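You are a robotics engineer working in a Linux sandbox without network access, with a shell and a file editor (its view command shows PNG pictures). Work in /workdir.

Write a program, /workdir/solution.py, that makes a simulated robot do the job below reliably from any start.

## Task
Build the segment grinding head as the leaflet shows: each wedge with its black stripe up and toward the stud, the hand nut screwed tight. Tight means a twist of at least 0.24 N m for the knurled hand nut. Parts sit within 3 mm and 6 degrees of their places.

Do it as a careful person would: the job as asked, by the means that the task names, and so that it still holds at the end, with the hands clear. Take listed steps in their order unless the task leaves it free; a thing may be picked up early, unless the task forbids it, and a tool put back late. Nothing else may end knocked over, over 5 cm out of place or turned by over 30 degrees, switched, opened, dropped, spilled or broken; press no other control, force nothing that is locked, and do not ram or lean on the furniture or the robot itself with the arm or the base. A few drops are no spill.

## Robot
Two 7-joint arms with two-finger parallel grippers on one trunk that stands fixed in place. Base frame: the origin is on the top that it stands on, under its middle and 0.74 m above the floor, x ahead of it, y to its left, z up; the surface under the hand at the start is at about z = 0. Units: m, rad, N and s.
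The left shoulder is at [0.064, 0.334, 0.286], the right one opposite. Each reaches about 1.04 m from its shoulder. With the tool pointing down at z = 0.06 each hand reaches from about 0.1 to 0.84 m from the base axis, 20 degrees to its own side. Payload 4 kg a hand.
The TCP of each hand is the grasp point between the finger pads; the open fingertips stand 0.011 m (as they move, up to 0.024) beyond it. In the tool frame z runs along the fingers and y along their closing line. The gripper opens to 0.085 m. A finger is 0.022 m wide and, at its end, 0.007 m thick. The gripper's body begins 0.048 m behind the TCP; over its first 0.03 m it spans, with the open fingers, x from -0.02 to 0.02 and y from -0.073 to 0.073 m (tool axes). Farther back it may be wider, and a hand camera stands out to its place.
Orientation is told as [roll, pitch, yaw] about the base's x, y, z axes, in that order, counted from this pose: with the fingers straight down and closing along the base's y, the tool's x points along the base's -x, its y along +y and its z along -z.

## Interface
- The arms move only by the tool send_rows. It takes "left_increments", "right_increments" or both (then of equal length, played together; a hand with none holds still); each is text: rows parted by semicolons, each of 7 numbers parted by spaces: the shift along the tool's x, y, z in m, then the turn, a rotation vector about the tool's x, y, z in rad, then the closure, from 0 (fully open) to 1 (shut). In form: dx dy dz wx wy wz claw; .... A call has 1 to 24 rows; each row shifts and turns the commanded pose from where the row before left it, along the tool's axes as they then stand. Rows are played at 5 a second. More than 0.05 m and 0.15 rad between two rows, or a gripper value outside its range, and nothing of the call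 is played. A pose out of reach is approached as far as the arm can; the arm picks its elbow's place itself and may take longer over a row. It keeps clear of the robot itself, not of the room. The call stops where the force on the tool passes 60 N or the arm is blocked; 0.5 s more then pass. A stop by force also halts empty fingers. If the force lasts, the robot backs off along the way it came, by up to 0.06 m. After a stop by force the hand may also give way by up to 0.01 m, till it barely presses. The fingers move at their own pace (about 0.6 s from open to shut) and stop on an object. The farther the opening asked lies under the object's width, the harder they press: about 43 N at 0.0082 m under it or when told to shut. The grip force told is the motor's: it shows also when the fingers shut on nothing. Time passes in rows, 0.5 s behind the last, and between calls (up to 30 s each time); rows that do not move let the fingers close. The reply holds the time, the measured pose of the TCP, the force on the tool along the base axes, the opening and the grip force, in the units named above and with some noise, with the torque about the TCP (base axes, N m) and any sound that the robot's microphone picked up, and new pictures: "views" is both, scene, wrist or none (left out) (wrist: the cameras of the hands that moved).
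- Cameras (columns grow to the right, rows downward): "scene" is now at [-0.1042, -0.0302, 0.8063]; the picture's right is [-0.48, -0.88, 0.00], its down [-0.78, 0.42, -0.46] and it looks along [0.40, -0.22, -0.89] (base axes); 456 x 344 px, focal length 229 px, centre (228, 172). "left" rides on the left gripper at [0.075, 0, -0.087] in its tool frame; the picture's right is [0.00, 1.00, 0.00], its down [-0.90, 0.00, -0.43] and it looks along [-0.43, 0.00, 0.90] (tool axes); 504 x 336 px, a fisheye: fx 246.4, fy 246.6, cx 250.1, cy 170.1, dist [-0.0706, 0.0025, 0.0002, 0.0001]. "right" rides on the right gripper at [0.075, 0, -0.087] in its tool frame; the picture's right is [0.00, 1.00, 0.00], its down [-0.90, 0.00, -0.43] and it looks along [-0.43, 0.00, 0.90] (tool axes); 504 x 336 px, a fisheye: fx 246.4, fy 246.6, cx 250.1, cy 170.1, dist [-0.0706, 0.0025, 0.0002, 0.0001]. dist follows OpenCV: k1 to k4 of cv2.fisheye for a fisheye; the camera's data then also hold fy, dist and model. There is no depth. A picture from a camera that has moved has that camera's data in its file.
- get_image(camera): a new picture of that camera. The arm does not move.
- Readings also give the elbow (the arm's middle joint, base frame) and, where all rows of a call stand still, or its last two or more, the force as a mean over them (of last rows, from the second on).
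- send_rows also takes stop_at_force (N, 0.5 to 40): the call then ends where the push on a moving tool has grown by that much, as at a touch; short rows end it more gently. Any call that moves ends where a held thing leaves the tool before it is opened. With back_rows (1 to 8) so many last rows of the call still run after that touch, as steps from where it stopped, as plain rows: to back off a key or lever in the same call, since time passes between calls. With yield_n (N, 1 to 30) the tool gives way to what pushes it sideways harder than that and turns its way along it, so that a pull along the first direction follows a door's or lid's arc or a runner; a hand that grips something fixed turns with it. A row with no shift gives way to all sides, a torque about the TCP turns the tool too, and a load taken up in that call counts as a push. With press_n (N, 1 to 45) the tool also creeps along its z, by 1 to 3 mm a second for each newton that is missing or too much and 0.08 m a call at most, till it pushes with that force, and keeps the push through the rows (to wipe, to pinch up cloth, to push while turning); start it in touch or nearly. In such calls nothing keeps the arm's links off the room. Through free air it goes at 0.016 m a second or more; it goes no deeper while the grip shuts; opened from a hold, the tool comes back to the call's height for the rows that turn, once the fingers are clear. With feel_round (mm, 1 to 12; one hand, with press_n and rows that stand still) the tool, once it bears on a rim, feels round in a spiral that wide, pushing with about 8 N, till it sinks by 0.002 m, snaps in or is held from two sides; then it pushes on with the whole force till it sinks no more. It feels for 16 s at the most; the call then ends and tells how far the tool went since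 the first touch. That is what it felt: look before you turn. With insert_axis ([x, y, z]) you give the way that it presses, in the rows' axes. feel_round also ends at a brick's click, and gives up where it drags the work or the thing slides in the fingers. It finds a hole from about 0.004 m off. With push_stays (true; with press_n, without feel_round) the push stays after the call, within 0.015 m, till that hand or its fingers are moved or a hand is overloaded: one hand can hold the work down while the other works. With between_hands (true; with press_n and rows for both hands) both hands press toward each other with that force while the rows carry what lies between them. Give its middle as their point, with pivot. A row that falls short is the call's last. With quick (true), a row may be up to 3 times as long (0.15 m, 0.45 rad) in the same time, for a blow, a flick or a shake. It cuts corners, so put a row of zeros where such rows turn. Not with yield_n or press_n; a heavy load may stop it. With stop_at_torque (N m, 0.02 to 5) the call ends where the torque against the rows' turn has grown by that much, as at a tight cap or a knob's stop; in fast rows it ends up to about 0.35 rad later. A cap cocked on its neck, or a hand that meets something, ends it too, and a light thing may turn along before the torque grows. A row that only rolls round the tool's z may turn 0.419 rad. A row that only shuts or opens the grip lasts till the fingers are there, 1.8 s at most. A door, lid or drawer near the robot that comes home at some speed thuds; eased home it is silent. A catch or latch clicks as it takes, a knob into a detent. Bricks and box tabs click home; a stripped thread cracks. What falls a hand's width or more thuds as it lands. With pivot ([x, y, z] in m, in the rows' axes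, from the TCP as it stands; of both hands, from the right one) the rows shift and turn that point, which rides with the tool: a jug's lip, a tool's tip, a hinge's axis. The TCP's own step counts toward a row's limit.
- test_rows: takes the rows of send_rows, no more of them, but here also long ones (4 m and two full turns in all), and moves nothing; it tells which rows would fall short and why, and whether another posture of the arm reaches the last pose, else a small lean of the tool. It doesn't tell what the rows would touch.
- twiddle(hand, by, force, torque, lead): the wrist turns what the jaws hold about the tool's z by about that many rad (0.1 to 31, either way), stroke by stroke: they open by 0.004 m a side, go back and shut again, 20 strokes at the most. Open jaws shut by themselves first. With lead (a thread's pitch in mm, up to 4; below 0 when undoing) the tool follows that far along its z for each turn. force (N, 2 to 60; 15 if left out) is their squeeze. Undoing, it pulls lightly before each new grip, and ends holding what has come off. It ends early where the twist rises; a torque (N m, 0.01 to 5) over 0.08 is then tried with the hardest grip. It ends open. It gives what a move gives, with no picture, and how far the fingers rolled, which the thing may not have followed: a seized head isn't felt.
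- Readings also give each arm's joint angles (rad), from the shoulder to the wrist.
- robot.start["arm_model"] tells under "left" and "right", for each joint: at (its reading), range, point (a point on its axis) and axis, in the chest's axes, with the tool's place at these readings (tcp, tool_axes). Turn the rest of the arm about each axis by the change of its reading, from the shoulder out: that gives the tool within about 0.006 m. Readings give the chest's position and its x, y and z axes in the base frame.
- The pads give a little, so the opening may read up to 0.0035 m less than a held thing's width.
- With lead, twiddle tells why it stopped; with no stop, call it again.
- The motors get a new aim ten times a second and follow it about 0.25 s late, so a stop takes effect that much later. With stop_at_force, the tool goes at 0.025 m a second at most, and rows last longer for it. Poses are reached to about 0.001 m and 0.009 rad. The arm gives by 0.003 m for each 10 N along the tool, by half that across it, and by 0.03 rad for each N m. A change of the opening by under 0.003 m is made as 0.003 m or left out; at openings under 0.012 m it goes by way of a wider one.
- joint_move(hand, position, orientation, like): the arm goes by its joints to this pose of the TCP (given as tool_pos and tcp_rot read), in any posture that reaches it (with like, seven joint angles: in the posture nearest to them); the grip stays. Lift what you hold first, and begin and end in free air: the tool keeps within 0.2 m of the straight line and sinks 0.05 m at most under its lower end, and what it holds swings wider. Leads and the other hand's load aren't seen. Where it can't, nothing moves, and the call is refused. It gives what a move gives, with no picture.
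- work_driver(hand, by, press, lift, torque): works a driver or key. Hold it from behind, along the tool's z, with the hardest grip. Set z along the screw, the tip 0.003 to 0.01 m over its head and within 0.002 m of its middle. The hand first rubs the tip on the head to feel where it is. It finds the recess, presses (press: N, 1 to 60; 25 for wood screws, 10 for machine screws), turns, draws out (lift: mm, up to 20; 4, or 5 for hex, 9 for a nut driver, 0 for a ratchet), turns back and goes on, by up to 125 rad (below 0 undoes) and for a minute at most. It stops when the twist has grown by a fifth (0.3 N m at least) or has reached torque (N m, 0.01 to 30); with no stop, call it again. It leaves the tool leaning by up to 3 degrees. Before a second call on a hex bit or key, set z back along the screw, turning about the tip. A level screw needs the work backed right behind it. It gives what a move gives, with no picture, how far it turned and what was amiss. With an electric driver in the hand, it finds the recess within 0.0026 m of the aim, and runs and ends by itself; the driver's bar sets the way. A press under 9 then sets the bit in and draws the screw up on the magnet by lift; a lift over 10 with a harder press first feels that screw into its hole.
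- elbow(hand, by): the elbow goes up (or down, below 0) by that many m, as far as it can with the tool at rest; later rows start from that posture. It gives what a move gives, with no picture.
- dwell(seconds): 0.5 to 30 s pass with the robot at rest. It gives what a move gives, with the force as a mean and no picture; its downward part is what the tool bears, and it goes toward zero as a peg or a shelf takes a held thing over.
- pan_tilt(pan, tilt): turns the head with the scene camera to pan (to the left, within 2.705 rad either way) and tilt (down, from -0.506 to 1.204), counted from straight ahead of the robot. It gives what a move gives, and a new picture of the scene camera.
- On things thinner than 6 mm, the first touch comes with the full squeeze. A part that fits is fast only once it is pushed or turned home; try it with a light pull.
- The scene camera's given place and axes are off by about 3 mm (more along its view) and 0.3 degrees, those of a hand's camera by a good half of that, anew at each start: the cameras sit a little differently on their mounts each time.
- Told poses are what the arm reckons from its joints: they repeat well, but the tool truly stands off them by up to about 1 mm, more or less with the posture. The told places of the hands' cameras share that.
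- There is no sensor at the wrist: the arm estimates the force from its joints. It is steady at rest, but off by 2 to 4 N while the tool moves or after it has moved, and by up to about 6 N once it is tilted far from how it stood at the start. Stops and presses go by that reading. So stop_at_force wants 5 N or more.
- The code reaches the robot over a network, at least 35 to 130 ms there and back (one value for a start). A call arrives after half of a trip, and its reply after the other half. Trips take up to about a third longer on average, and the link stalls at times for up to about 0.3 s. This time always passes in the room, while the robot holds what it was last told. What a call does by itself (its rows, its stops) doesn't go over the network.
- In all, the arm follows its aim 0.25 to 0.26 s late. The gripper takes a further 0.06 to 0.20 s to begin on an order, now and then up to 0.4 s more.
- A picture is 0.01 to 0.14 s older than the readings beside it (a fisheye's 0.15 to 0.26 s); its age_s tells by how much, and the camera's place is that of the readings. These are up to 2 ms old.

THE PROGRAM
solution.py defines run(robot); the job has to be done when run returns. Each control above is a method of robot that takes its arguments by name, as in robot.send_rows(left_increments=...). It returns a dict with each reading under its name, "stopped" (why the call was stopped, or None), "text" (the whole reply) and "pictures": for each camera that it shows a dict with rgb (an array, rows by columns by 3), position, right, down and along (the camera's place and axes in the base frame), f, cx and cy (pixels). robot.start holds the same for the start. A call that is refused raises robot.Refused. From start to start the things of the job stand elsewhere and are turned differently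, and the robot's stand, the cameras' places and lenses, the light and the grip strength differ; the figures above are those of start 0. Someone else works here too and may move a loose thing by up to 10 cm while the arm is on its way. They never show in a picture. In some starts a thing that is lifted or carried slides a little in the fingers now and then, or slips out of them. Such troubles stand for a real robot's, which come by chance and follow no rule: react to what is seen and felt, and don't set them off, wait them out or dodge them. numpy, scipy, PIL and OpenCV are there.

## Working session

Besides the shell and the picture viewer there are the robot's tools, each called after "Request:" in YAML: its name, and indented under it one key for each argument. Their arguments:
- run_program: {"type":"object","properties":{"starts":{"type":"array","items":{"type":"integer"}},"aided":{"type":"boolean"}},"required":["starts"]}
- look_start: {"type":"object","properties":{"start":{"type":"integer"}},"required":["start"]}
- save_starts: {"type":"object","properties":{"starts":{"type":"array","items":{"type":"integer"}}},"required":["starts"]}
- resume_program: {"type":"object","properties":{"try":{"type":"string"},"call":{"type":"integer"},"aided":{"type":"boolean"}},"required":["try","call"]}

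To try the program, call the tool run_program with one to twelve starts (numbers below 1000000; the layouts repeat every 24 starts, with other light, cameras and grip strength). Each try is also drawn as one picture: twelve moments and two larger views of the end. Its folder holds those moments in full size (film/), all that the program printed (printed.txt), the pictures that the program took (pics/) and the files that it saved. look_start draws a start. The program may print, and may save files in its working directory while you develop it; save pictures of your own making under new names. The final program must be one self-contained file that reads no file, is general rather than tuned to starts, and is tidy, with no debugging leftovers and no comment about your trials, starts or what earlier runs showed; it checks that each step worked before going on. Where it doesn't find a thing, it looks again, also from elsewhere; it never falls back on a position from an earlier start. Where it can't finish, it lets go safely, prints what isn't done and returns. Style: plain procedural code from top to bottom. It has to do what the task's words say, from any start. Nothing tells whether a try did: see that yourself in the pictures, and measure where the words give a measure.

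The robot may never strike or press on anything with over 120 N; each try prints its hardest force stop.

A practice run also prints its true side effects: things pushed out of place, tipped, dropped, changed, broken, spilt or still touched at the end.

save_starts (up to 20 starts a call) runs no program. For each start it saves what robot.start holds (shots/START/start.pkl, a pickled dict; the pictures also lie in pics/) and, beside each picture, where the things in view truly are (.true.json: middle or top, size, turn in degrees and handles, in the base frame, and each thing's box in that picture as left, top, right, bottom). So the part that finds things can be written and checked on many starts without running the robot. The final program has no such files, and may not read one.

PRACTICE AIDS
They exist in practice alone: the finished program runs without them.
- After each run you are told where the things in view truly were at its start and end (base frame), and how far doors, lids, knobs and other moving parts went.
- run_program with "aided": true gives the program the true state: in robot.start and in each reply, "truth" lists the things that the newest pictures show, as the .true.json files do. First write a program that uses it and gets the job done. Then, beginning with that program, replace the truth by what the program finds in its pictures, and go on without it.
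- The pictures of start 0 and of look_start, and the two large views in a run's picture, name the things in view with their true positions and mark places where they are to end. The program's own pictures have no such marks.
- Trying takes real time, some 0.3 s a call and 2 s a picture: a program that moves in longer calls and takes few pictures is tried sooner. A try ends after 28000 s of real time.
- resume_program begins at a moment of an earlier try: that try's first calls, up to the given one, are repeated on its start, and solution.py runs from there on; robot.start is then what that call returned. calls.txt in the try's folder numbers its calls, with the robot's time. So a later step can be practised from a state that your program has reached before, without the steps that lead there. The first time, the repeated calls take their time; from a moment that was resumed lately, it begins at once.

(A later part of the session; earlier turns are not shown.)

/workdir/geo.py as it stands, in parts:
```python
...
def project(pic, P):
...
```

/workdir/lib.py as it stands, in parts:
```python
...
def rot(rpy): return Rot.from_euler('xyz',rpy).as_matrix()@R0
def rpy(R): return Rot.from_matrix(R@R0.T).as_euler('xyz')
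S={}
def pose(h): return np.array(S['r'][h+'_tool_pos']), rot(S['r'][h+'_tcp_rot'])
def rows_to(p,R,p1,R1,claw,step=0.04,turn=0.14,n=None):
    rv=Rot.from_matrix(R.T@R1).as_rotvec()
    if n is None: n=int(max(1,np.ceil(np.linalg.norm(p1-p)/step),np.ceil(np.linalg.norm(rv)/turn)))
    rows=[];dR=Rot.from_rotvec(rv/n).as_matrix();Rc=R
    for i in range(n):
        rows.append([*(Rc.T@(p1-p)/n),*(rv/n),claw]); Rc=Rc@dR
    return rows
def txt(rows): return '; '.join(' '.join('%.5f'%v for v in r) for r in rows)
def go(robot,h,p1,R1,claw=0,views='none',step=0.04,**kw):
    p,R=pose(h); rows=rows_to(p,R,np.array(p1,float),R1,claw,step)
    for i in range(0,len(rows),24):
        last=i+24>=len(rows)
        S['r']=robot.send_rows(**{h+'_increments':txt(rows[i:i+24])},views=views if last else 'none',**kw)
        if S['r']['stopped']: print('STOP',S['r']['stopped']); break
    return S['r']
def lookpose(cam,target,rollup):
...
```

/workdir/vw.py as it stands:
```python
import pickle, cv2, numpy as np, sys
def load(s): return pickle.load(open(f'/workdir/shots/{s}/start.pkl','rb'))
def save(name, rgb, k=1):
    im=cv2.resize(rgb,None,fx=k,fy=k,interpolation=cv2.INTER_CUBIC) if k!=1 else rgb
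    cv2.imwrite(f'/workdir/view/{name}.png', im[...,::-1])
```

```bash
cd /workdir; cat >> lib.py <<'E'
def axrot(k,a):
    a=np.asarray(a,float); c,s=np.cos(a),np.sin(a); R=np.zeros(a.shape+(3,3)); i,j=(k+1)%3,(k+2)%3
    R[...,k,k]=1; R[...,i,i]=c; R[...,j,j]=c; R[...,j,i]=s; R[...,i,j]=-s
    return R
ARM={}
def read_arms(start):
    for h in ('left','right'):
        m=start['arm_model'][h]; P=np.array(m['point']+[m['tcp']]); A=np.array(m['axis']); A/=np.linalg.norm(A,axis=1)[:,None]
        for i in range(7):
            R=Rot.from_rotvec(-A[i]*m['at'][i]).as_matrix()
            P[i+1:]=(P[i+1:]-P[i])@R.T+P[i]; A[i+1:]=A[i+1:]@R.T
        ARM[h]=dict(P=P+start['chest position'],sign=np.sign(A.sum(1)),lim=np.array(m['range']))
def fk(h,q):
    a=ARM[h]; q=np.asarray(q)*a['sign']; R=np.eye(3); p=np.broadcast_to(a['P'][0],q.shape[:-1]+(3,)); pts=[p]
    for i in range(7):
        R=R@axrot(1 if i%2 else 2,q[...,i]); p=p+R@(a['P'][i+1]-a['P'][i]); pts.append(p)
    return np.stack(pts,-2),R*np.array([-1,-1,1.])
def wrap(a): return (a+np.pi)%(2*np.pi)-np.pi
def ik(h,p,R,sw,fs=1,fw=1):
    a=ARM[h]; P=a['P']; Sh=np.array([P[0,0],P[0,1],P[1,2]]); l1=P[3,2]-P[1,2]; l2=P[5,2]-P[3,2]; l3=P[7,2]-P[5,2]
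    aim=p
    for it in range(3):
        W=aim-l3*R[...,2]-Sh; d=np.linalg.norm(W,axis=-1); u=W/d[...,None]
        c4=np.clip((d*d-l1*l1-l2*l2)/(2*l1*l2),-1,1); q4=np.arccos(c4); al=np.arctan2(l2*np.sin(q4),l1+l2*c4)
        RS=axrot(2,np.arctan2(u[...,1],u[...,0]))@axrot(1,np.arccos(u[...,2]))@axrot(2,sw)@axrot(1,-al)
        def zyz(M,f): return np.arctan2(f*M[...,1,2],f*M[...,0,2]),f*np.arccos(np.clip(M[...,2,2],-1,1)),np.arctan2(f*M[...,2,1],-f*M[...,2,0])
        RW=np.swapaxes(RS@axrot(1,q4),-1,-2)@(R*np.array([-1,-1,1.]))
        q=np.stack(np.broadcast_arrays(*zyz(RS,fs),q4,*zyz(RW,fw)),-1)*a['sign']
        pts,_=fk(h,q); err=p-pts[...,7,:]; aim=aim+err
    return q,pts,np.linalg.norm(err,axis=-1)
def swivel(h,q):
    pts,_=fk(h,q); a=ARM[h]; P=a['P']; Sh=np.array([P[0,0],P[0,1],P[1,2]]); u=pts[5]-Sh; u/=np.linalg.norm(u)
    e=(axrot(2,np.arctan2(u[1],u[0]))@axrot(1,np.arccos(u[2]))).T@(pts[3]-Sh)
    return np.arctan2(-e[1],-e[0])
E
python3 -c "
from vw import *; from lib import *
np.set_printoptions(precision=4,suppress=True)
for s in (0,2,6,21):
  d=load(s); read_arms(d)
  for h in ('left','right'):
    q=np.array(d[h+'_joint angles']); pts,R=fk(h,q); print(pts[7]-d[h+'_tool_pos'],rpy(R),pts[3]-d[h+'_elbow'],swivel(h,q))
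    q2,_,e=ik(h,pts[7],R,swivel(h,q),np.sign(q[1]),np.sign(q[5])); print(q,q2,e)
"
cat > solution.py <<'E'
import sys; sys.path.insert(0,'/workdir')
from lib import *
np.set_printoptions(precision=3,suppress=True,linewidth=200)
def run(robot):
    S['r']=robot.start; out=[]; read_arms(robot.start)
    h='right'
    def st(tag):
        r=S['r']; q=np.array(r[h+'_joint angles']); print(tag,r['clock'],r[h+'_tool_pos'],r[h+'_tcp_rot'],q,'sw %.2f'%swivel(h,q),r['stopped'])
    def test(p1,R1):
        p,R=pose(h); rows=rows_to(p,R,np.array(p1,float),R1,0); t=time.time()
        r=robot.test_rows(**{h+'_increments':txt(rows)}); print('TEST',p1,len(rows),r,time.time()-t)
    def jm(p,R,sw=0,fs=1,fw=1):
        q,_,e=ik(h,np.array(p,float),R,sw,fs,fw); print('want',q,e)
        try:
            S['r']=robot.joint_move(hand=h,position=list(map(float,p)),orientation=list(map(float,rpy(R))),like=list(map(float,q))); st('jm'); print(S['r']['text'][-200:])
        except robot.Refused as e: print('REF',e)
    test([0.3,-0.45,0.2],rot([0,0,0]))
    test([0.2,-0.4,0.2],rot([0,0,0]))
    test([0.7,-0.4,0.1],rot([0,0,0]))
    jm([0.33,-0.45,0.2],rot([0,0,0]))
    print(S['r']['text'])
    test([0.25,-0.42,0.12],rot([0,0,0]))
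    test([0.15,-0.33,0.13],rot([0,0.6,0]))
    test([0.12,-0.33,0.13],rot([0,0.8,0]))
    go(robot,h,[0.25,-0.42,0.14],rot([0,0,0])); st('go'); print(S['r']['text'][-300:])
    go(robot,h,[0.17,-0.33,0.2],rot([0,0.6,0])); st('go')
    go(robot,h,[0.12,-0.33,0.2],rot([0,0.8,0])); st('go'); print(S['r']['text'][-300:])
    go(robot,h,[0.33,-0.45,0.2],rot([0,0,0])); st('go')
    jm([0.33,-0.45,0.2],rot([0,0,0]),0.6)
    go(robot,h,[0.33,-0.45,0.15],rot([0,0,0])); st('go')
    go(robot,h,[0.33,-0.45,0.2],rot([0,0,0])); st('go')
    jm([0.33,-0.45,0.2],rot([0,0,3.0]),0.)
    jm([0.33,-0.45,0.2],rot([0,0,-3.0]),0.,1,-1)
    jm([0.33,-0.45,0.2],rot([0,0,-2.0]),0.,1,1)
    jm([0.3,0.0,0.2],rot([0,0,0.0]),0.,1,1)
    jm([0.1,-0.7,0.2],rot([0,0,0.0]),0.,1,1)
    jm([0.62,-0.4,0.2],rot([0,0,0.0]),0.,1,1) if 0 else None
E
```

```text
[ 0.0004  0.0002 -0.0002] [0.0018 0.0016 0.0016] [ 0.0002 -0.0008  0.0002] 0.027234069604759135
[ 0.817  0.627  0.098  0.782 -0.058  1.737  2.393] [ 0.7931  0.6278  0.0379  0.7803 -0.0224  1.7362  2.374 ] 7.856440769853451e-09
[ 0.0005 -0.0001 -0.0002] [ 0.0002 -0.0006 -0.001 ] [ 0.0004 -0.      0.0003] 0.012072978360725716
[-1.496  0.079  0.08   1.606 -0.007  1.457 -1.566] [-1.6561  0.0841 -0.0966  1.6011  0.0075  1.457  -1.5836] 1.2521987738068715e-06
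[-0.0004 -0.0002  0.0001] [-0.001  -0.0001 -0.0004] [ 0.0005 -0.0004  0.0005] 0.11290185845328463
[ 0.106  0.148  0.637  1.524 -0.089  1.499 -2.609] [ 0.0456  0.1443  0.5629  1.5221 -0.078   1.4978 -2.6228] 4.620579213642305e-05
[ 0.0001  0.0002 -0.0004] [ 0.0002 -0.001  -0.0002] [ 0.0006  0.0003 -0.0008] -0.656001312341143
[ 0.749  0.585  1.23   1.641 -0.567  1.325 -2.569] [ 0.7441  0.5786  1.217   1.6408 -0.5588  1.3199 -2.5771] 1.7033516136174667e-05
[-0.0002  0.     -0.0001] [ 0.0005 -0.0019 -0.0029] [-0.0002 -0.0002  0.0005] -0.6766957531661195
[ 1.726 -0.438  1.133  1.801  0.396  1.538  2.499] [ 1.7135 -0.4277  1.1345  1.8011  0.3872  1.5325  2.5131] 3.145558851302224e-05
[ 0.0002 -0.0005 -0.0004] [ 0.002  -0.0002 -0.0052] [ 0.0005 -0.0004  0.0004] 0.019459740648967865
[ 0.827  0.368  0.016  1.302 -0.007  1.47   2.325] [ 0.7888  0.3699 -0.0425  1.3004  0.0143  1.47    2.3065] 1.2587605130447236e-08
[-0.0005 -0.0001 -0.0003] [0.0009 0.0002 0.0001] [ 0.0006 -0.0002  0.0002] 0.290843983137937
[-1.765 -0.175 -1.1    1.634 -0.155  1.587 -2.473] [-1.7856 -0.1823 -1.1093  1.6338 -0.1623  1.589  -2.4617] 6.574326273977339e-05
[-0.0002  0.0008  0.0002] [ 0.0008 -0.0002  0.0015] [0.0001 0.0006 0.0006] 0.019181853252891325
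[ 0.824  0.354  0.019  1.232 -0.007  1.555  2.337] [ 0.7847  0.3559 -0.042   1.2303  0.0142  1.555   2.3187] 1.3688077375599965e-08
```

Request:
run_program:
  starts: [0]

```text
start 0: the program ran to its end; ended at 79 s after 19 calls; force stops 0; side effects: none; picture: runs/006_start0/film.png
truly, at the start (base frame, m): grinding segment middle [0.011, -0.172, 0.043], turned 40.0 degrees; brass wedge middle [0.252, -0.768, 0.02], turned -113.0 degrees; grinding segment middle [0.534, -0.137, 0.043], turned 90.0 degrees; brass wedge middle [0.154, -0.606, 0.02], turned 155.0 degrees; grinding segment middle [0.151, -0.375, 0.043], turned 122.0 degrees; brass wedge middle [0.153, -0.471, 0.02], turned 179.0 degrees; grinding segment middle [0.117, -0.267, 0.043], turned 5.0 degrees; brass wedge middle [0.174, -0.522, 0.02], turned 8.0 degrees; grinding segment middle [0.414, -0.451, 0.043], turned 137.0 degrees; brass wedge middle [0.355, -0.482, 0.02], turned 165.0 degrees; grinding segment middle [0.259, -0.255, 0.043], turned -73.0 degrees; brass wedge middle [0.242, -0.48, 0.02], turned 64.0 degrees; drive pin middle [0.242, -0.604, 0.029], turned 177.0 degrees; drive pin middle [0.302, -0.607, 0.029], turned 177.0 degrees; nylon sleeve middle [0.372, -0.701, 0.007], turned 148.0 degrees; clamp disc middle [0.443, 0.004, 0.013], turned -32.0 degrees
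truly, at the end (base frame, m): grinding segment middle [0.011, -0.172, 0.043], turned 40.0 degrees; brass wedge middle [0.252, -0.768, 0.02], turned -113.0 degrees; grinding segment middle [0.534, -0.137, 0.043], turned 90.0 degrees; brass wedge middle [0.154, -0.606, 0.02], turned 155.0 degrees; grinding segment middle [0.151, -0.375, 0.043], turned 122.0 degrees; brass wedge middle [0.153, -0.471, 0.02], turned 179.0 degrees; grinding segment middle [0.117, -0.267, 0.043], turned 5.0 degrees; brass wedge middle [0.174, -0.522, 0.02], turned 8.0 degrees; grinding segment middle [0.414, -0.451, 0.043], turned 137.0 degrees; brass wedge middle [0.355, -0.482, 0.02], turned 165.0 degrees; grinding segment middle [0.259, -0.255, 0.043], turned -73.0 degrees; brass wedge middle [0.242, -0.48, 0.02], turned 64.0 degrees; drive pin middle [0.242, -0.604, 0.029], turned 177.0 degrees; drive pin middle [0.302, -0.607, 0.029], turned 177.0 degrees; nylon sleeve middle [0.372, -0.701, 0.007], turned 148.0 degrees; clamp disc middle [0.443, 0.004, 0.013], turned -32.0 degrees
, 0.002] [-1.487  0.501 -1.464  2.093  0.578  1.073  2.876] sw 0.63 None
 2.093, 0.578, 1.073, 2.876]
right_elbow: [0.0651, -0.527, 0.6579]
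chest position: [0.0001, 0.0, 0.2859]
chest axes: [[1.0, 0.0, 0.0], [0.0, 1.0, 0.0], [0.0, 0.0, 1.0]]
head pan, tilt: [-0.497, 1.094]
go 29.2 [0.3309, -0.4504, 0.1508] [0.0, -0.007, 0.002] [-1.384  0.595 -1.358  2.187  0.738  0.951  2.731] sw 0.68 None
go 30.1 [0.3296, -0.4498, 0.1997] [0.004, -0.004, 0.0] [-1.504  0.585 -1.553  2.098  0.654  1.124  2.78 ] sw 0.74 None
want [-0.423  0.115 -0.     2.123 -0.     0.904  0.281] 1.1929782439634032e-09
jm 38.0 [0.3296, -0.4502, 0.1997] [0.0, 0.0, 3.0] [-0.48   0.117 -0.063  2.121  0.009  0.904  0.271] sw 0.03 None
 2.121, 0.009, 0.904, 0.271]
right_elbow: [0.1009, -0.357, 0.7039]
chest position: [0.0001, 0.0, 0.2859]
chest axes: [[1.0, 0.0, 0.0], [0.0, 1.0, 0.0], [0.0, 0.0, 1.0]]
head pan, tilt: [-0.497, 1.094]
want [-0.421  0.116 -0.     2.122  3.142 -0.904 -2.579] 1.271152493667534e-09
jm 48.4 [0.3301, -0.45, 0.1997] [0.0, 0.0, -2.995] [ 0.105  0.117  0.583  2.138  3.06  -0.906 -2.47 ] sw -0.07 None
 2.138, 3.06, -0.906, -2.47]
right_elbow: [0.1132, -0.331, 0.7029]
chest position: [0.0001, 0.0, 0.2859]
chest axes: [[1.0, 0.0, 0.0], [0.0, 1.0, 0.0], [0.0, 0.0, 1.0]]
head pan, tilt: [-0.497, 1.094]
want [-0.423  0.115 -0.     2.122 -0.     0.904  1.565] 1.1720643455929377e-09
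jm 62.0 [0.3303, -0.4504, 0.2005] [0.004, -0.004, -2.004] [-0.375  0.112  0.049  2.124 -0.002  0.902  1.564] sw 0.01 None
 2.124, -0.002, 0.902, 1.564]
right_elbow: [0.102, -0.3519, 0.704]
chest position: [0.0001, 0.0, 0.2859]
chest axes: [[1.0, 0.0, 0.0], [0.0, 1.0, 0.0], [0.0, 0.0, 1.0]]
head pan, tilt: [-0.497, 1.094]
want [ 0.939  0.351 -0.     1.797 -0.     0.993  2.203] 7.009129084474555e-10
jm 66.9 [0.2998, 0.0007, 0.2002] [0.001, -0.004, 0.004] [ 0.932  0.349 -0.012  1.798  0.007  0.991  2.199] sw 0.03 None
1.798, 0.007, 0.991, 2.199]
right_elbow: [0.1501, -0.2171, 0.6809]
chest position: [0.0001, 0.0, 0.2859]
chest axes: [[1.0, 0.0, 0.0], [0.0, 1.0, 0.0], [0.0, 0.0, 1.0]]
head pan, tilt: [-0.497, 1.094]
want [-1.467  0.277 -0.     1.908 -0.     0.957 -1.675] 7.780545119669502e-10
jm 78.8 [0.0997, -0.7001, 0.2001] [0.002, -0.002, 0.0] [-1.47   0.278 -0.002  1.906 -0.002  0.96  -1.672] sw 0.02 None
2, 1.906, -0.002, 0.96, -1.672]
right_elbow: [0.066, -0.445, 0.69]
chest position: [0.0001, 0.0, 0.2859]
chest axes: [[1.0, 0.0, 0.0], [0.0, 1.0, 0.0], [0.0, 0.0, 1.0]]
head pan, tilt: [-0.497, 1.094]
```

```bash
cd /workdir; grep -v -E "^(chest|head pan|left_|right_elbow)" runs/006_start0/printed.txt | cut -c1-700 | head -42; cat runs/006_start0/calls.txt | tr '\n' ';'
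```

```text
TEST [0.3, -0.45, 0.2] 10 {'stopped': None, 'text': 'every row is in reach', 'every row is in reach': '', 'pictures': {}} 0.2074899673461914
TEST [0.2, -0.4, 0.2] 9 {'stopped': None, 'text': 'every row is in reach', 'every row is in reach': '', 'pictures': {}} 0.11427187919616699
TEST [0.7, -0.4, 0.1] 19 {'stopped': None, 'text': 'every row is in reach', 'every row is in reach': '', 'pictures': {}} 0.12092471122741699
want [-0.423  0.115 -0.     2.122 -0.     0.904 -2.719] 1.1174182948870222e-09
jm 4.2 [0.3301, -0.4498, 0.2003] [0.0, 0.0, 0.0] [-0.408  0.113  0.016  2.122 -0.002  0.906 -2.717] sw 0.02 None
.122, -0.002, 0.906, -2.717]
clock: 4.2
right_tool_pos: [0.3301, -0.4498, 0.2003]
right_tcp_rot: [0.0, 0.0, 0.0]
right_ft_force: [1.4, 0.3, 1.7]
right_moment: [-0.19, -0.26, 0.13]
right_gripper_width: 0.0852
right_gripper_force: 0.0
right_joint angles: [-0.408, 0.113, 0.016, 2.122, -0.002, 0.906, -2.717]
TEST [0.25, -0.42, 0.12] 3 {'stopped': None, 'text': 'every row is in reach', 'every row is in reach': '', 'pictures': {}} 0.07807207107543945
TEST [0.15, -0.33, 0.13] 6 {'stopped': None, 'text': 'every row is in reach', 'every row is in reach': '', 'pictures': {}} 0.08382558822631836
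TEST [0.12, -0.33, 0.13] 7 {'stopped': None, 'text': 'every row is in reach', 'every row is in reach': '', 'pictures': {}} 0.10722184181213379
go 5.5 [0.2495, -0.4204, 0.1394] [0.0, -0.002, -0.002] [-0.422  0.066  0.03   2.461 -0.005  0.614 -2.686] sw 0.02 None
int angles: [-0.422, 0.066, 0.03, 2.461, -0.005, 0.614, -2.686]
right joints allow a turn about the tool's z of: [0.349, -6.283]
go 7.2 [0.1704, -0.3299, 0.2002] [-0.005, 0.595, 0.0] [ 0.283  0.199  0.328  2.258 -0.026  1.29  -3.065] sw -0.06 None
go 8.2 [0.1264, -0.3298, 0.2009] [0.005, 0.782, 0.005] [ 0.262  0.295  0.33   2.313 -0.031  1.332 -3.026] sw -0.09 None
 as far as the arm can: row 2 (row 2: the arm would meet the robot's body; short by 0.006 m and 0.017 rad)
right joints allow a turn about the tool's z of: [0.0, 0.0]
go 10.9 [0.329, -0.4498, 0.1996] [-0.004, 0.0, 0.0] [ 0.012  0.11   0.478  2.14  -0.061  0.902 -2.641] sw -0.05 None
want [-1.494  0.484 -1.448  2.095  0.56   1.056  2.903] 2.7365931012184426e-05
jm 27.5 [0.3295, -0.4494, 0.1999] [-0.002, 0.005, 0.002] [-1.487  0.501 -1.464  2.093  0.578  1.073  2.876] sw 0.63 None
 2.093, 0.578, 1.073, 2.876]
go 29.2 [0.3309, -0.4504, 0.1508] [0.0, -0.007, 0.002] [-1.384  0.595 -1.358  2.187  0.738  0.951  2.731] sw 0.68 None
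go 30.1 [0.3296, -0.4498, 0.1997] [0.004, -0.004, 0.0] [-1.504  0.585 -1.553  2.098  0.654  1.124  2.78 ] sw 0.74 None
want [-0.423  0.115 -0.     2.123 -0.     0.904  0.281] 1.1929782439634032e-09
jm 38.0 [0.3296, -0.4502, 0.1997] [0.0, 0.0, 3.0] [-0.48   0.117 -0.063  2.121  0.009  0.904  0.271] sw 0.03 None
 2.121, 0.009, 0.904, 0.271]
want [-0.421  0.116 -0.     2.122  3.142 -0.904 -2.579] 1.271152493667534e-09
jm 48.4 [0.3301, -0.45, 0.1997] [0.0, 0.0, -2.995] [ 0.105  0.117  0.583  2.138  3.06  -0.906 -2.47 ] sw -0.07 None
 2.138, 3.06, -0.906, -2.47]
want [-0.423  0.115 -0.     2.122 -0.     0.904  1.565] 1.1720643455929377e-09
jm 62.0 [0.3303, -0.4504, 0.2005] [0.004, -0.004, -2.004] [-0.375  0.112  0.049  2.124 -0.002  0.902  1.564] sw 0.01 None
 2.124, -0.002, 0.902, 1.564]
want [ 0.939  0.351 -0.     1.797 -0.     0.993  2.203] 7.009129084474555e-10
jm 66.9 [0.2998, 0.0007, 0.2002] [0.001, -0.004, 0.004] [ 0.932  0.349 -0.012  1.798  0.007  0.991  2.199] sw 0.03 None
1.798, 0.007, 0.991, 2.199]
1 0.1 s test_rows;2 0.1 s test_rows;3 0.2 s test_rows;4 4.2 s joint_move;5 4.3 s test_rows;6 4.3 s test_rows;7 4.4 s test_rows;8 5.5 s send_rows;9 7.2 s send_rows;10 8.2 s send_rows;11 10.9 s send_rows;12 27.5 s joint_move;13 29.2 s send_rows;14 30.1 s send_rows;15 38.0 s joint_move;16 48.4 s joint_move;17 62.0 s joint_move;18 66.9 s joint_move;19 78.8 s joint_move;
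```

```bash
cd /workdir; cat > solution.py <<'E'
import sys; sys.path.insert(0,'/workdir')
from lib import *
np.set_printoptions(precision=3,suppress=True,linewidth=200)
def run(robot):
    S['r']=robot.start; out={}; read_arms(robot.start)
    def shot(h,tag,p,R,claw=0):
        r=go(robot,h,p,R,claw)
        g=robot.get_image(camera=h); pic=g['pictures'][h]; pic['pose']=pose(h); pic['q']=r[h+'_joint angles']; out.setdefault(tag,[]).append(pic)
        e=np.linalg.norm(pose(h)[0]-p)
        if e>0.003: print(tag,'short',e,r['text'][-250:])
    c=np.array([0.246,0.075,0])
    h='left'
    go(robot,h,[0.3,0.55,0.3],rot([0,0,0.5]))
    for yaw in (0.5,1.5,2.5): shot(h,'disc',[0.164,0.455,0.0]+rot([0,0.3,yaw])@[0,0,-0.11],rot([0,0.3,yaw])) if 0 else None
    for yaw,pit in ((0.8,0.6),(1.6,0.5),(2.6,0.4)):
        R=rot([0,0,0]); R=Rot.from_rotvec([-0.45*0.78,0.45*0.62,0]).as_matrix()@rot([0,0,yaw])
        shot(h,'disc',np.array([0.164,0.455,0.02])+R@[0,0,-0.11],R)
    go(robot,h,[0.3,0.55,0.3],rot([0,0,1.0]))
    h='right'
    for yaw in (0,0.8,1.6,2.4,3.1,3.9,4.7):
        shot(h,'head',c+[0,0,0.16],rot([0,0,yaw]))
    for yaw,ro,pi in ((4.7,0.3,0),(3.1,0,0.4),(3.1,0,-0.3),(1.6,-0.3,0),(1.6,0.3,0),(0,0,0.3),(0,0,-0.3)):
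        R=Rot.from_rotvec([ro,pi,0]).as_matrix()@rot([0,0,yaw])
        shot(h,'head',c+[0,0,0.046]+R@[0,0,-0.13],R)
    shot(h,'post',[0.3,0.0,0.3],rot([0,1.2,0]))
    shot(h,'post',[0.25,-0.15,0.25],rot([0,1.2,-0.7]))
    go(robot,h,[0.33,-0.23,0.2],rot([0,0,0]))
    for yaw in (1.57,):
        R=rot([0,-0.6,yaw]); shot(h,'wedge',np.array([0.357,-0.231,0.06])+R@[0,0,-0.03],R)
    for yaw,x in ((0.,0.03),(0.8,0.0),(2.4,0.0),(3.1,0.0)):
        R=rot([0,-0.3,yaw]); shot(h,'wedge',np.array([0.357,-0.231,0.055])+R@[0,0,-0.03],R)
    go(robot,h,[0.33,-0.15,0.2],rot([0,0,0]))
    go(robot,h,[0.33,-0.05,0.25],rot([0,0,0]))
    # the left camera looks at the right gripper
    for yaw,claw in ((0,0),(1.57,0),(1.57,0.65),(3.14,0.65)):
        go(robot,'right',[0.33,-0.05,0.25],rot([0,0,yaw]),claw); go(robot,'right',[0.33,-0.05,0.25],rot([0,0,yaw]),claw)
        p,R=lookpose(np.array([0.33,0.27,0.36]),[0.33,-0.05,0.27],[0,0,1.])
        shot('left','grip',p,R); out['grip'][-1]['other']=pose('right'); print(S['r']['right_gripper_width'])
    pickle.dump(out,open('ex2.pkl','wb'))
E
```

```text
(no output)
```

Request:
run_program:
  starts: [6]

```text
start 6: the program ran to its end; ended at 70 s after 69 calls; force stops 0; side effects: none; picture: runs/007_start6/film.png
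truly, at the start (base frame, m): grinding segment middle [0.334, 0.188, 0.043], turned 37.0 degrees; brass wedge middle [0.113, -0.216, 0.02], turned -112.0 degrees; grinding segment middle [0.262, 0.194, 0.043], turned 49.0 degrees; brass wedge middle [0.357, -0.231, 0.02], turned 3.0 degrees; grinding segment middle [0.284, 0.375, 0.043], turned 108.0 degrees; brass wedge middle [0.114, 0.026, 0.02], turned 37.0 degrees; grinding segment middle [0.009, 0.217, 0.043], turned -143.0 degrees; brass wedge middle [0.137, -0.31, 0.02], turned -64.0 degrees; grinding segment middle [0.383, 0.402, 0.043], turned 93.0 degrees; brass wedge middle [0.374, 0.106, 0.02], turned -53.0 degrees; grinding segment middle [0.083, 0.11, 0.043], turned -97.0 degrees; brass wedge middle [0.394, 0.177, 0.02], turned 29.0 degrees; drive pin middle [0.204, -0.162, 0.029], turned -175.0 degrees; drive pin middle [0.263, -0.157, 0.029], turned -175.0 degrees; nylon sleeve middle [0.081, -0.117, 0.007], turned -113.0 degrees; clamp disc middle [0.164, 0.455, 0.013], turned -160.0 degrees
truly, at the end (base frame, m): grinding segment middle [0.334, 0.188, 0.043], turned 37.0 degrees; brass wedge middle [0.113, -0.216, 0.02], turned -112.0 degrees; grinding segment middle [0.262, 0.194, 0.043], turned 49.0 degrees; brass wedge middle [0.357, -0.231, 0.02], turned 3.0 degrees; grinding segment middle [0.284, 0.375, 0.043], turned 108.0 degrees; brass wedge middle [0.114, 0.026, 0.02], turned 37.0 degrees; grinding segment middle [0.009, 0.217, 0.043], turned -143.0 degrees; brass wedge middle [0.137, -0.31, 0.02], turned -64.0 degrees; grinding segment middle [0.383, 0.402, 0.043], turned 93.0 degrees; brass wedge middle [0.374, 0.106, 0.02], turned -53.0 degrees; grinding segment middle [0.083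, 0.11, 0.043], turned -97.0 degrees; brass wedge middle [0.394, 0.177, 0.02], turned 29.0 degrees; drive pin middle [0.204, -0.162, 0.029], turned -175.0 degrees; drive pin middle [0.263, -0.157, 0.029], turned -175.0 degrees; nylon sleeve middle [0.081, -0.117, 0.007], turned -113.0 degrees; clamp disc middle [0.164, 0.455, 0.013], turned -160.0 degrees
 0.14 rad)
right joints allow a turn about the tool's z of: [6.283, 0.0]
chest position: [0.0001, 0.0, 0.2858]
chest axes: [[1.0, 0.0, 0.0], [0.0, 1.0, 0.0], [0.0, 0.0, 1.0]]
head pan, tilt: [0.182, 1.155]
head short 0.005381449618829483  (1 is at the shoulder); short by 0.001 m and 0.14 rad)
right joints allow a turn about the tool's z of: [6.283, 0.0]
chest position: [0.0001, 0.0, 0.2858]
chest axes: [[1.0, 0.0, 0.0], [0.0, 1.0, 0.0], [0.0, 0.0, 1.0]]
head pan, tilt: [0.182, 1.155]
head short 0.03778665172737285  (1 is at the shoulder); short by 0.002 m and 0.14 rad)
right joints allow a turn about the tool's z of: [6.283, 0.0]
chest position: [0.0001, 0.0, 0.2858]
chest axes: [[1.0, 0.0, 0.0], [0.0, 1.0, 0.0], [0.0, 0.0, 1.0]]
head pan, tilt: [0.182, 1.155]
head short 0.056703643387142746 (1 is at the shoulder); short by 0.009 m and 0.122 rad)
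right joints allow a turn about the tool's z of: [6.283, 0.0]
chest position: [0.0001, 0.0, 0.2858]
chest axes: [[1.0, 0.0, 0.0], [0.0, 1.0, 0.0], [0.0, 0.0, 1.0]]
head pan, tilt: [0.182, 1.155]
head short 0.03321598413982956 (1 is at the shoulder); short by 0.004 m and 0.122 rad)
right joints allow a turn about the tool's z of: [6.283, 0.0]
chest position: [0.0001, 0.0, 0.2858]
chest axes: [[1.0, 0.0, 0.0], [0.0, 1.0, 0.0], [0.0, 0.0, 1.0]]
head pan, tilt: [0.182, 1.155]
wedge short 0.008831846141221742 (1 is at the shoulder); short by 0.009 m and 0.122 rad)
right joints allow a turn about the tool's z of: [6.283, 0.0]
chest position: [0.0001, 0.0, 0.2858]
chest axes: [[1.0, 0.0, 0.0], [0.0, 1.0, 0.0], [0.0, 0.0, 1.0]]
head pan, tilt: [0.182, 1.155]
wedge short 0.011762062639295192 he shoulder); short by 0.002 m and 0.087 rad)
right joints allow a turn about the tool's z of: [5.411, -0.698]
chest position: [0.0001, 0.0, 0.2858]
chest axes: [[1.0, -0.0001, 0.0], [0.0001, 1.0, 0.0], [0.0, 0.0, 1.0]]
head pan, tilt: [0.182, 1.155]
wedge short 0.006875282630436004 (1 is at the shoulder); short by 0.002 m and 0.105 rad)
right joints allow a turn about the tool's z of: [6.283, 0.0]
chest position: [0.0001, 0.0, 0.2858]
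chest axes: [[1.0, 0.0, 0.0], [0.0, 1.0, 0.0], [0.0, 0.0, 1.0]]
head pan, tilt: [0.182, 1.155]
wedge short 0.011183647272513258 (1 is at the shoulder); short by 0.002 m and 0.122 rad)
right joints allow a turn about the tool's z of: [6.283, 0.0]
chest position: [0.0001, 0.0, 0.2858]
chest axes: [[1.0, 0.0, 0.0], [0.0, 1.0, 0.0], [0.0, 0.0, 1.0]]
head pan, tilt: [0.182, 1.155]
0.0851
0.0851
0.0294
0.0294
```

```bash
cd /workdir; python3 -c "
from vw import *; from geo import *
P=pickle.load(open('runs/007_start6/ex2.pkl','rb'))
ims=[p['rgb'][::-1,::-1][40:300,130:374] for p in P['grip']]
a=np.hstack(ims); a=cv2.resize(a,None,fx=2,fy=2,interpolation=cv2.INTER_CUBIC)
b=np.hstack([p['rgb'] for p in P['post']+P['disc'][:2]]); c=np.hstack([p['rgb'] for p in P['wedge'][:4]])
save('a',np.vstack([np.pad(a,((0,0),(0,b.shape[1]-a.shape[1]),(0,0))),b,c]))
for p in P['grip']: print(p['other'][0],p['position'])
"
```

```text
[ 0.3296 -0.0505  0.2503] [0.3285 0.2703 0.3602]
[ 0.3297 -0.0499  0.2499] [0.3302 0.2703 0.3614]
[ 0.3299 -0.0501  0.2505] [0.33   0.2713 0.36  ]
[ 0.3275 -0.0504  0.2498] [0.3302 0.2702 0.361 ]
```

View /workdir/view/a.png

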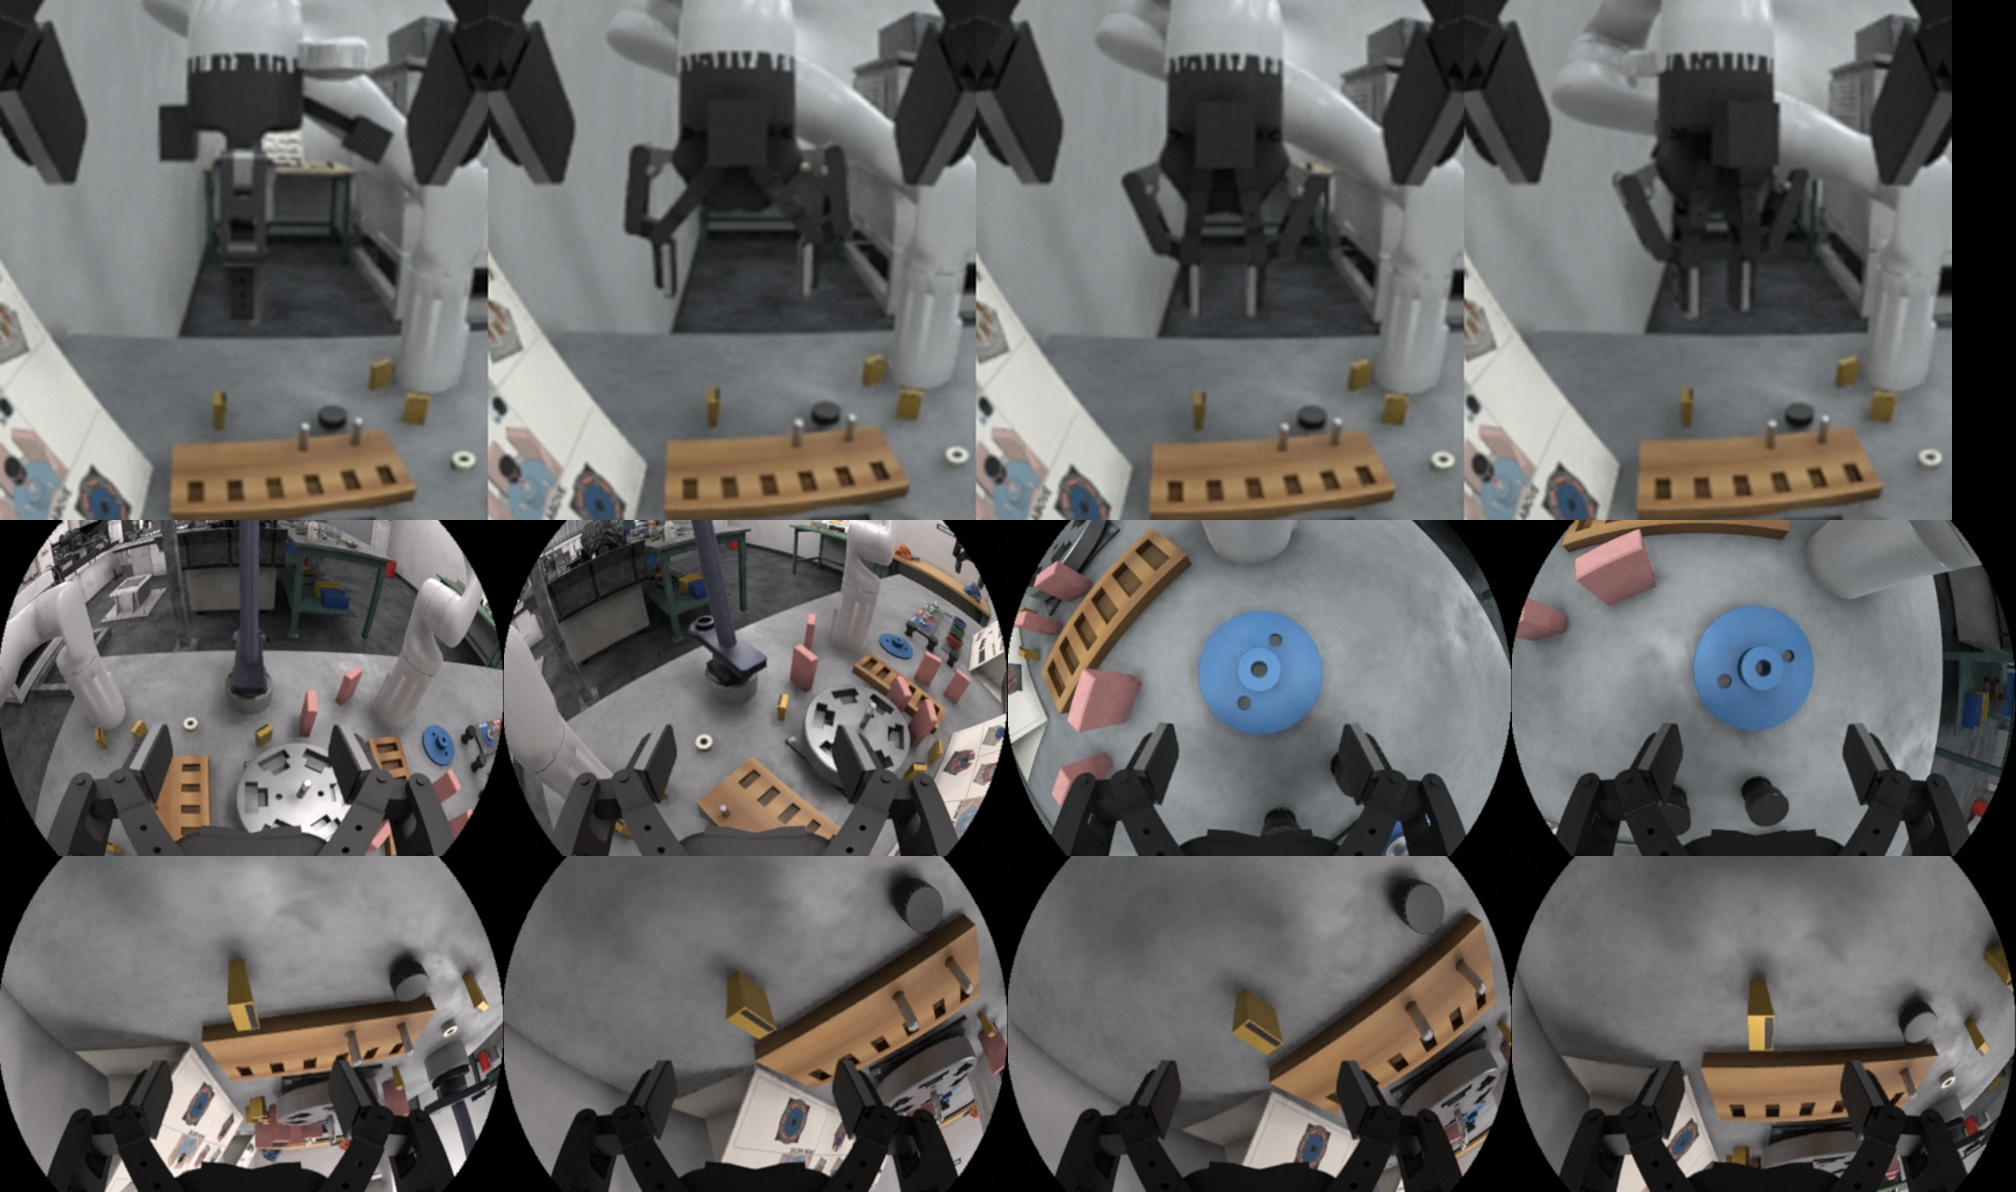

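```bash
cd /workdir; cat >> vw.py <<'E'
def plane(pic,o,ex,ey,xr,yr,res,grid=0.02):
    "picture on the plane o+x*ex+y*ey, x to the right, y up, with a grid"
    from geo import project
    xs=np.arange(xr[0],xr[1],res); ys=np.arange(yr[1],yr[0],-res); X,Y=np.meshgrid(xs,ys)
    uv=project(pic,np.array(o)+X[...,None]*np.array(ex)+Y[...,None]*np.array(ey)).astype(np.float32)
    im=cv2.remap(pic['rgb'],uv[...,0],uv[...,1],cv2.INTER_CUBIC)
    if grid:
        for x in np.arange(np.ceil(xr[0]/grid),xr[1]/grid):
            for y in np.arange(np.ceil(yr[0]/grid),yr[1]/grid):
                cv2.circle(im,(int(round((x*grid-xr[0])/res)),int(round((yr[1]-y*grid)/res))),3 if x==0 or y==0 else 1,(255,0,0) if x%5 or y%5 else (0,255,0),-1)
    return im
E
python3 -c "
from vw import *; from geo import *
P=pickle.load(open('runs/007_start6/ex2.pkl','rb'))
g=lambda im:(255*(im/255.)**0.55).astype(np.uint8)
ims=[g(plane(p,p['other'][0],[-1,0,0],[0,0,1],(-.1,.11),(-.04,.2),0.0004)) for p in P['grip'][:3]]
a=np.hstack(ims)
p=P['post'][0]; b1=plane(p,[0,0,0],[0,1,0],[0,0,1],(-.12,.12),(-.03,.4),0.0008)
p=P['post'][1]; b2=plane(p,[0,0,0],[1,0,0],[0,0,1],(-.2,.12),(-.03,.4),0.0008)
b3=plane(P['post'][0],[0.06,0.33,0],[0.9,0.43,0],[0,0,1],(-.12,.12),(-.03,.4),0.0008)
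b4=plane(P['grip'][0],[0.06,-0.33,0],[-.9,0.43,0],[0,0,1],(-.12,.12),(-.03,.4),0.0008)
b=g(np.hstack([b1,b2,b3,b4]))
save('a',np.vstack([a,np.pad(b,((0,0),(0,a.shape[1]-b.shape[1]),(0,0)))]))
"
```

```text
(no output)
```

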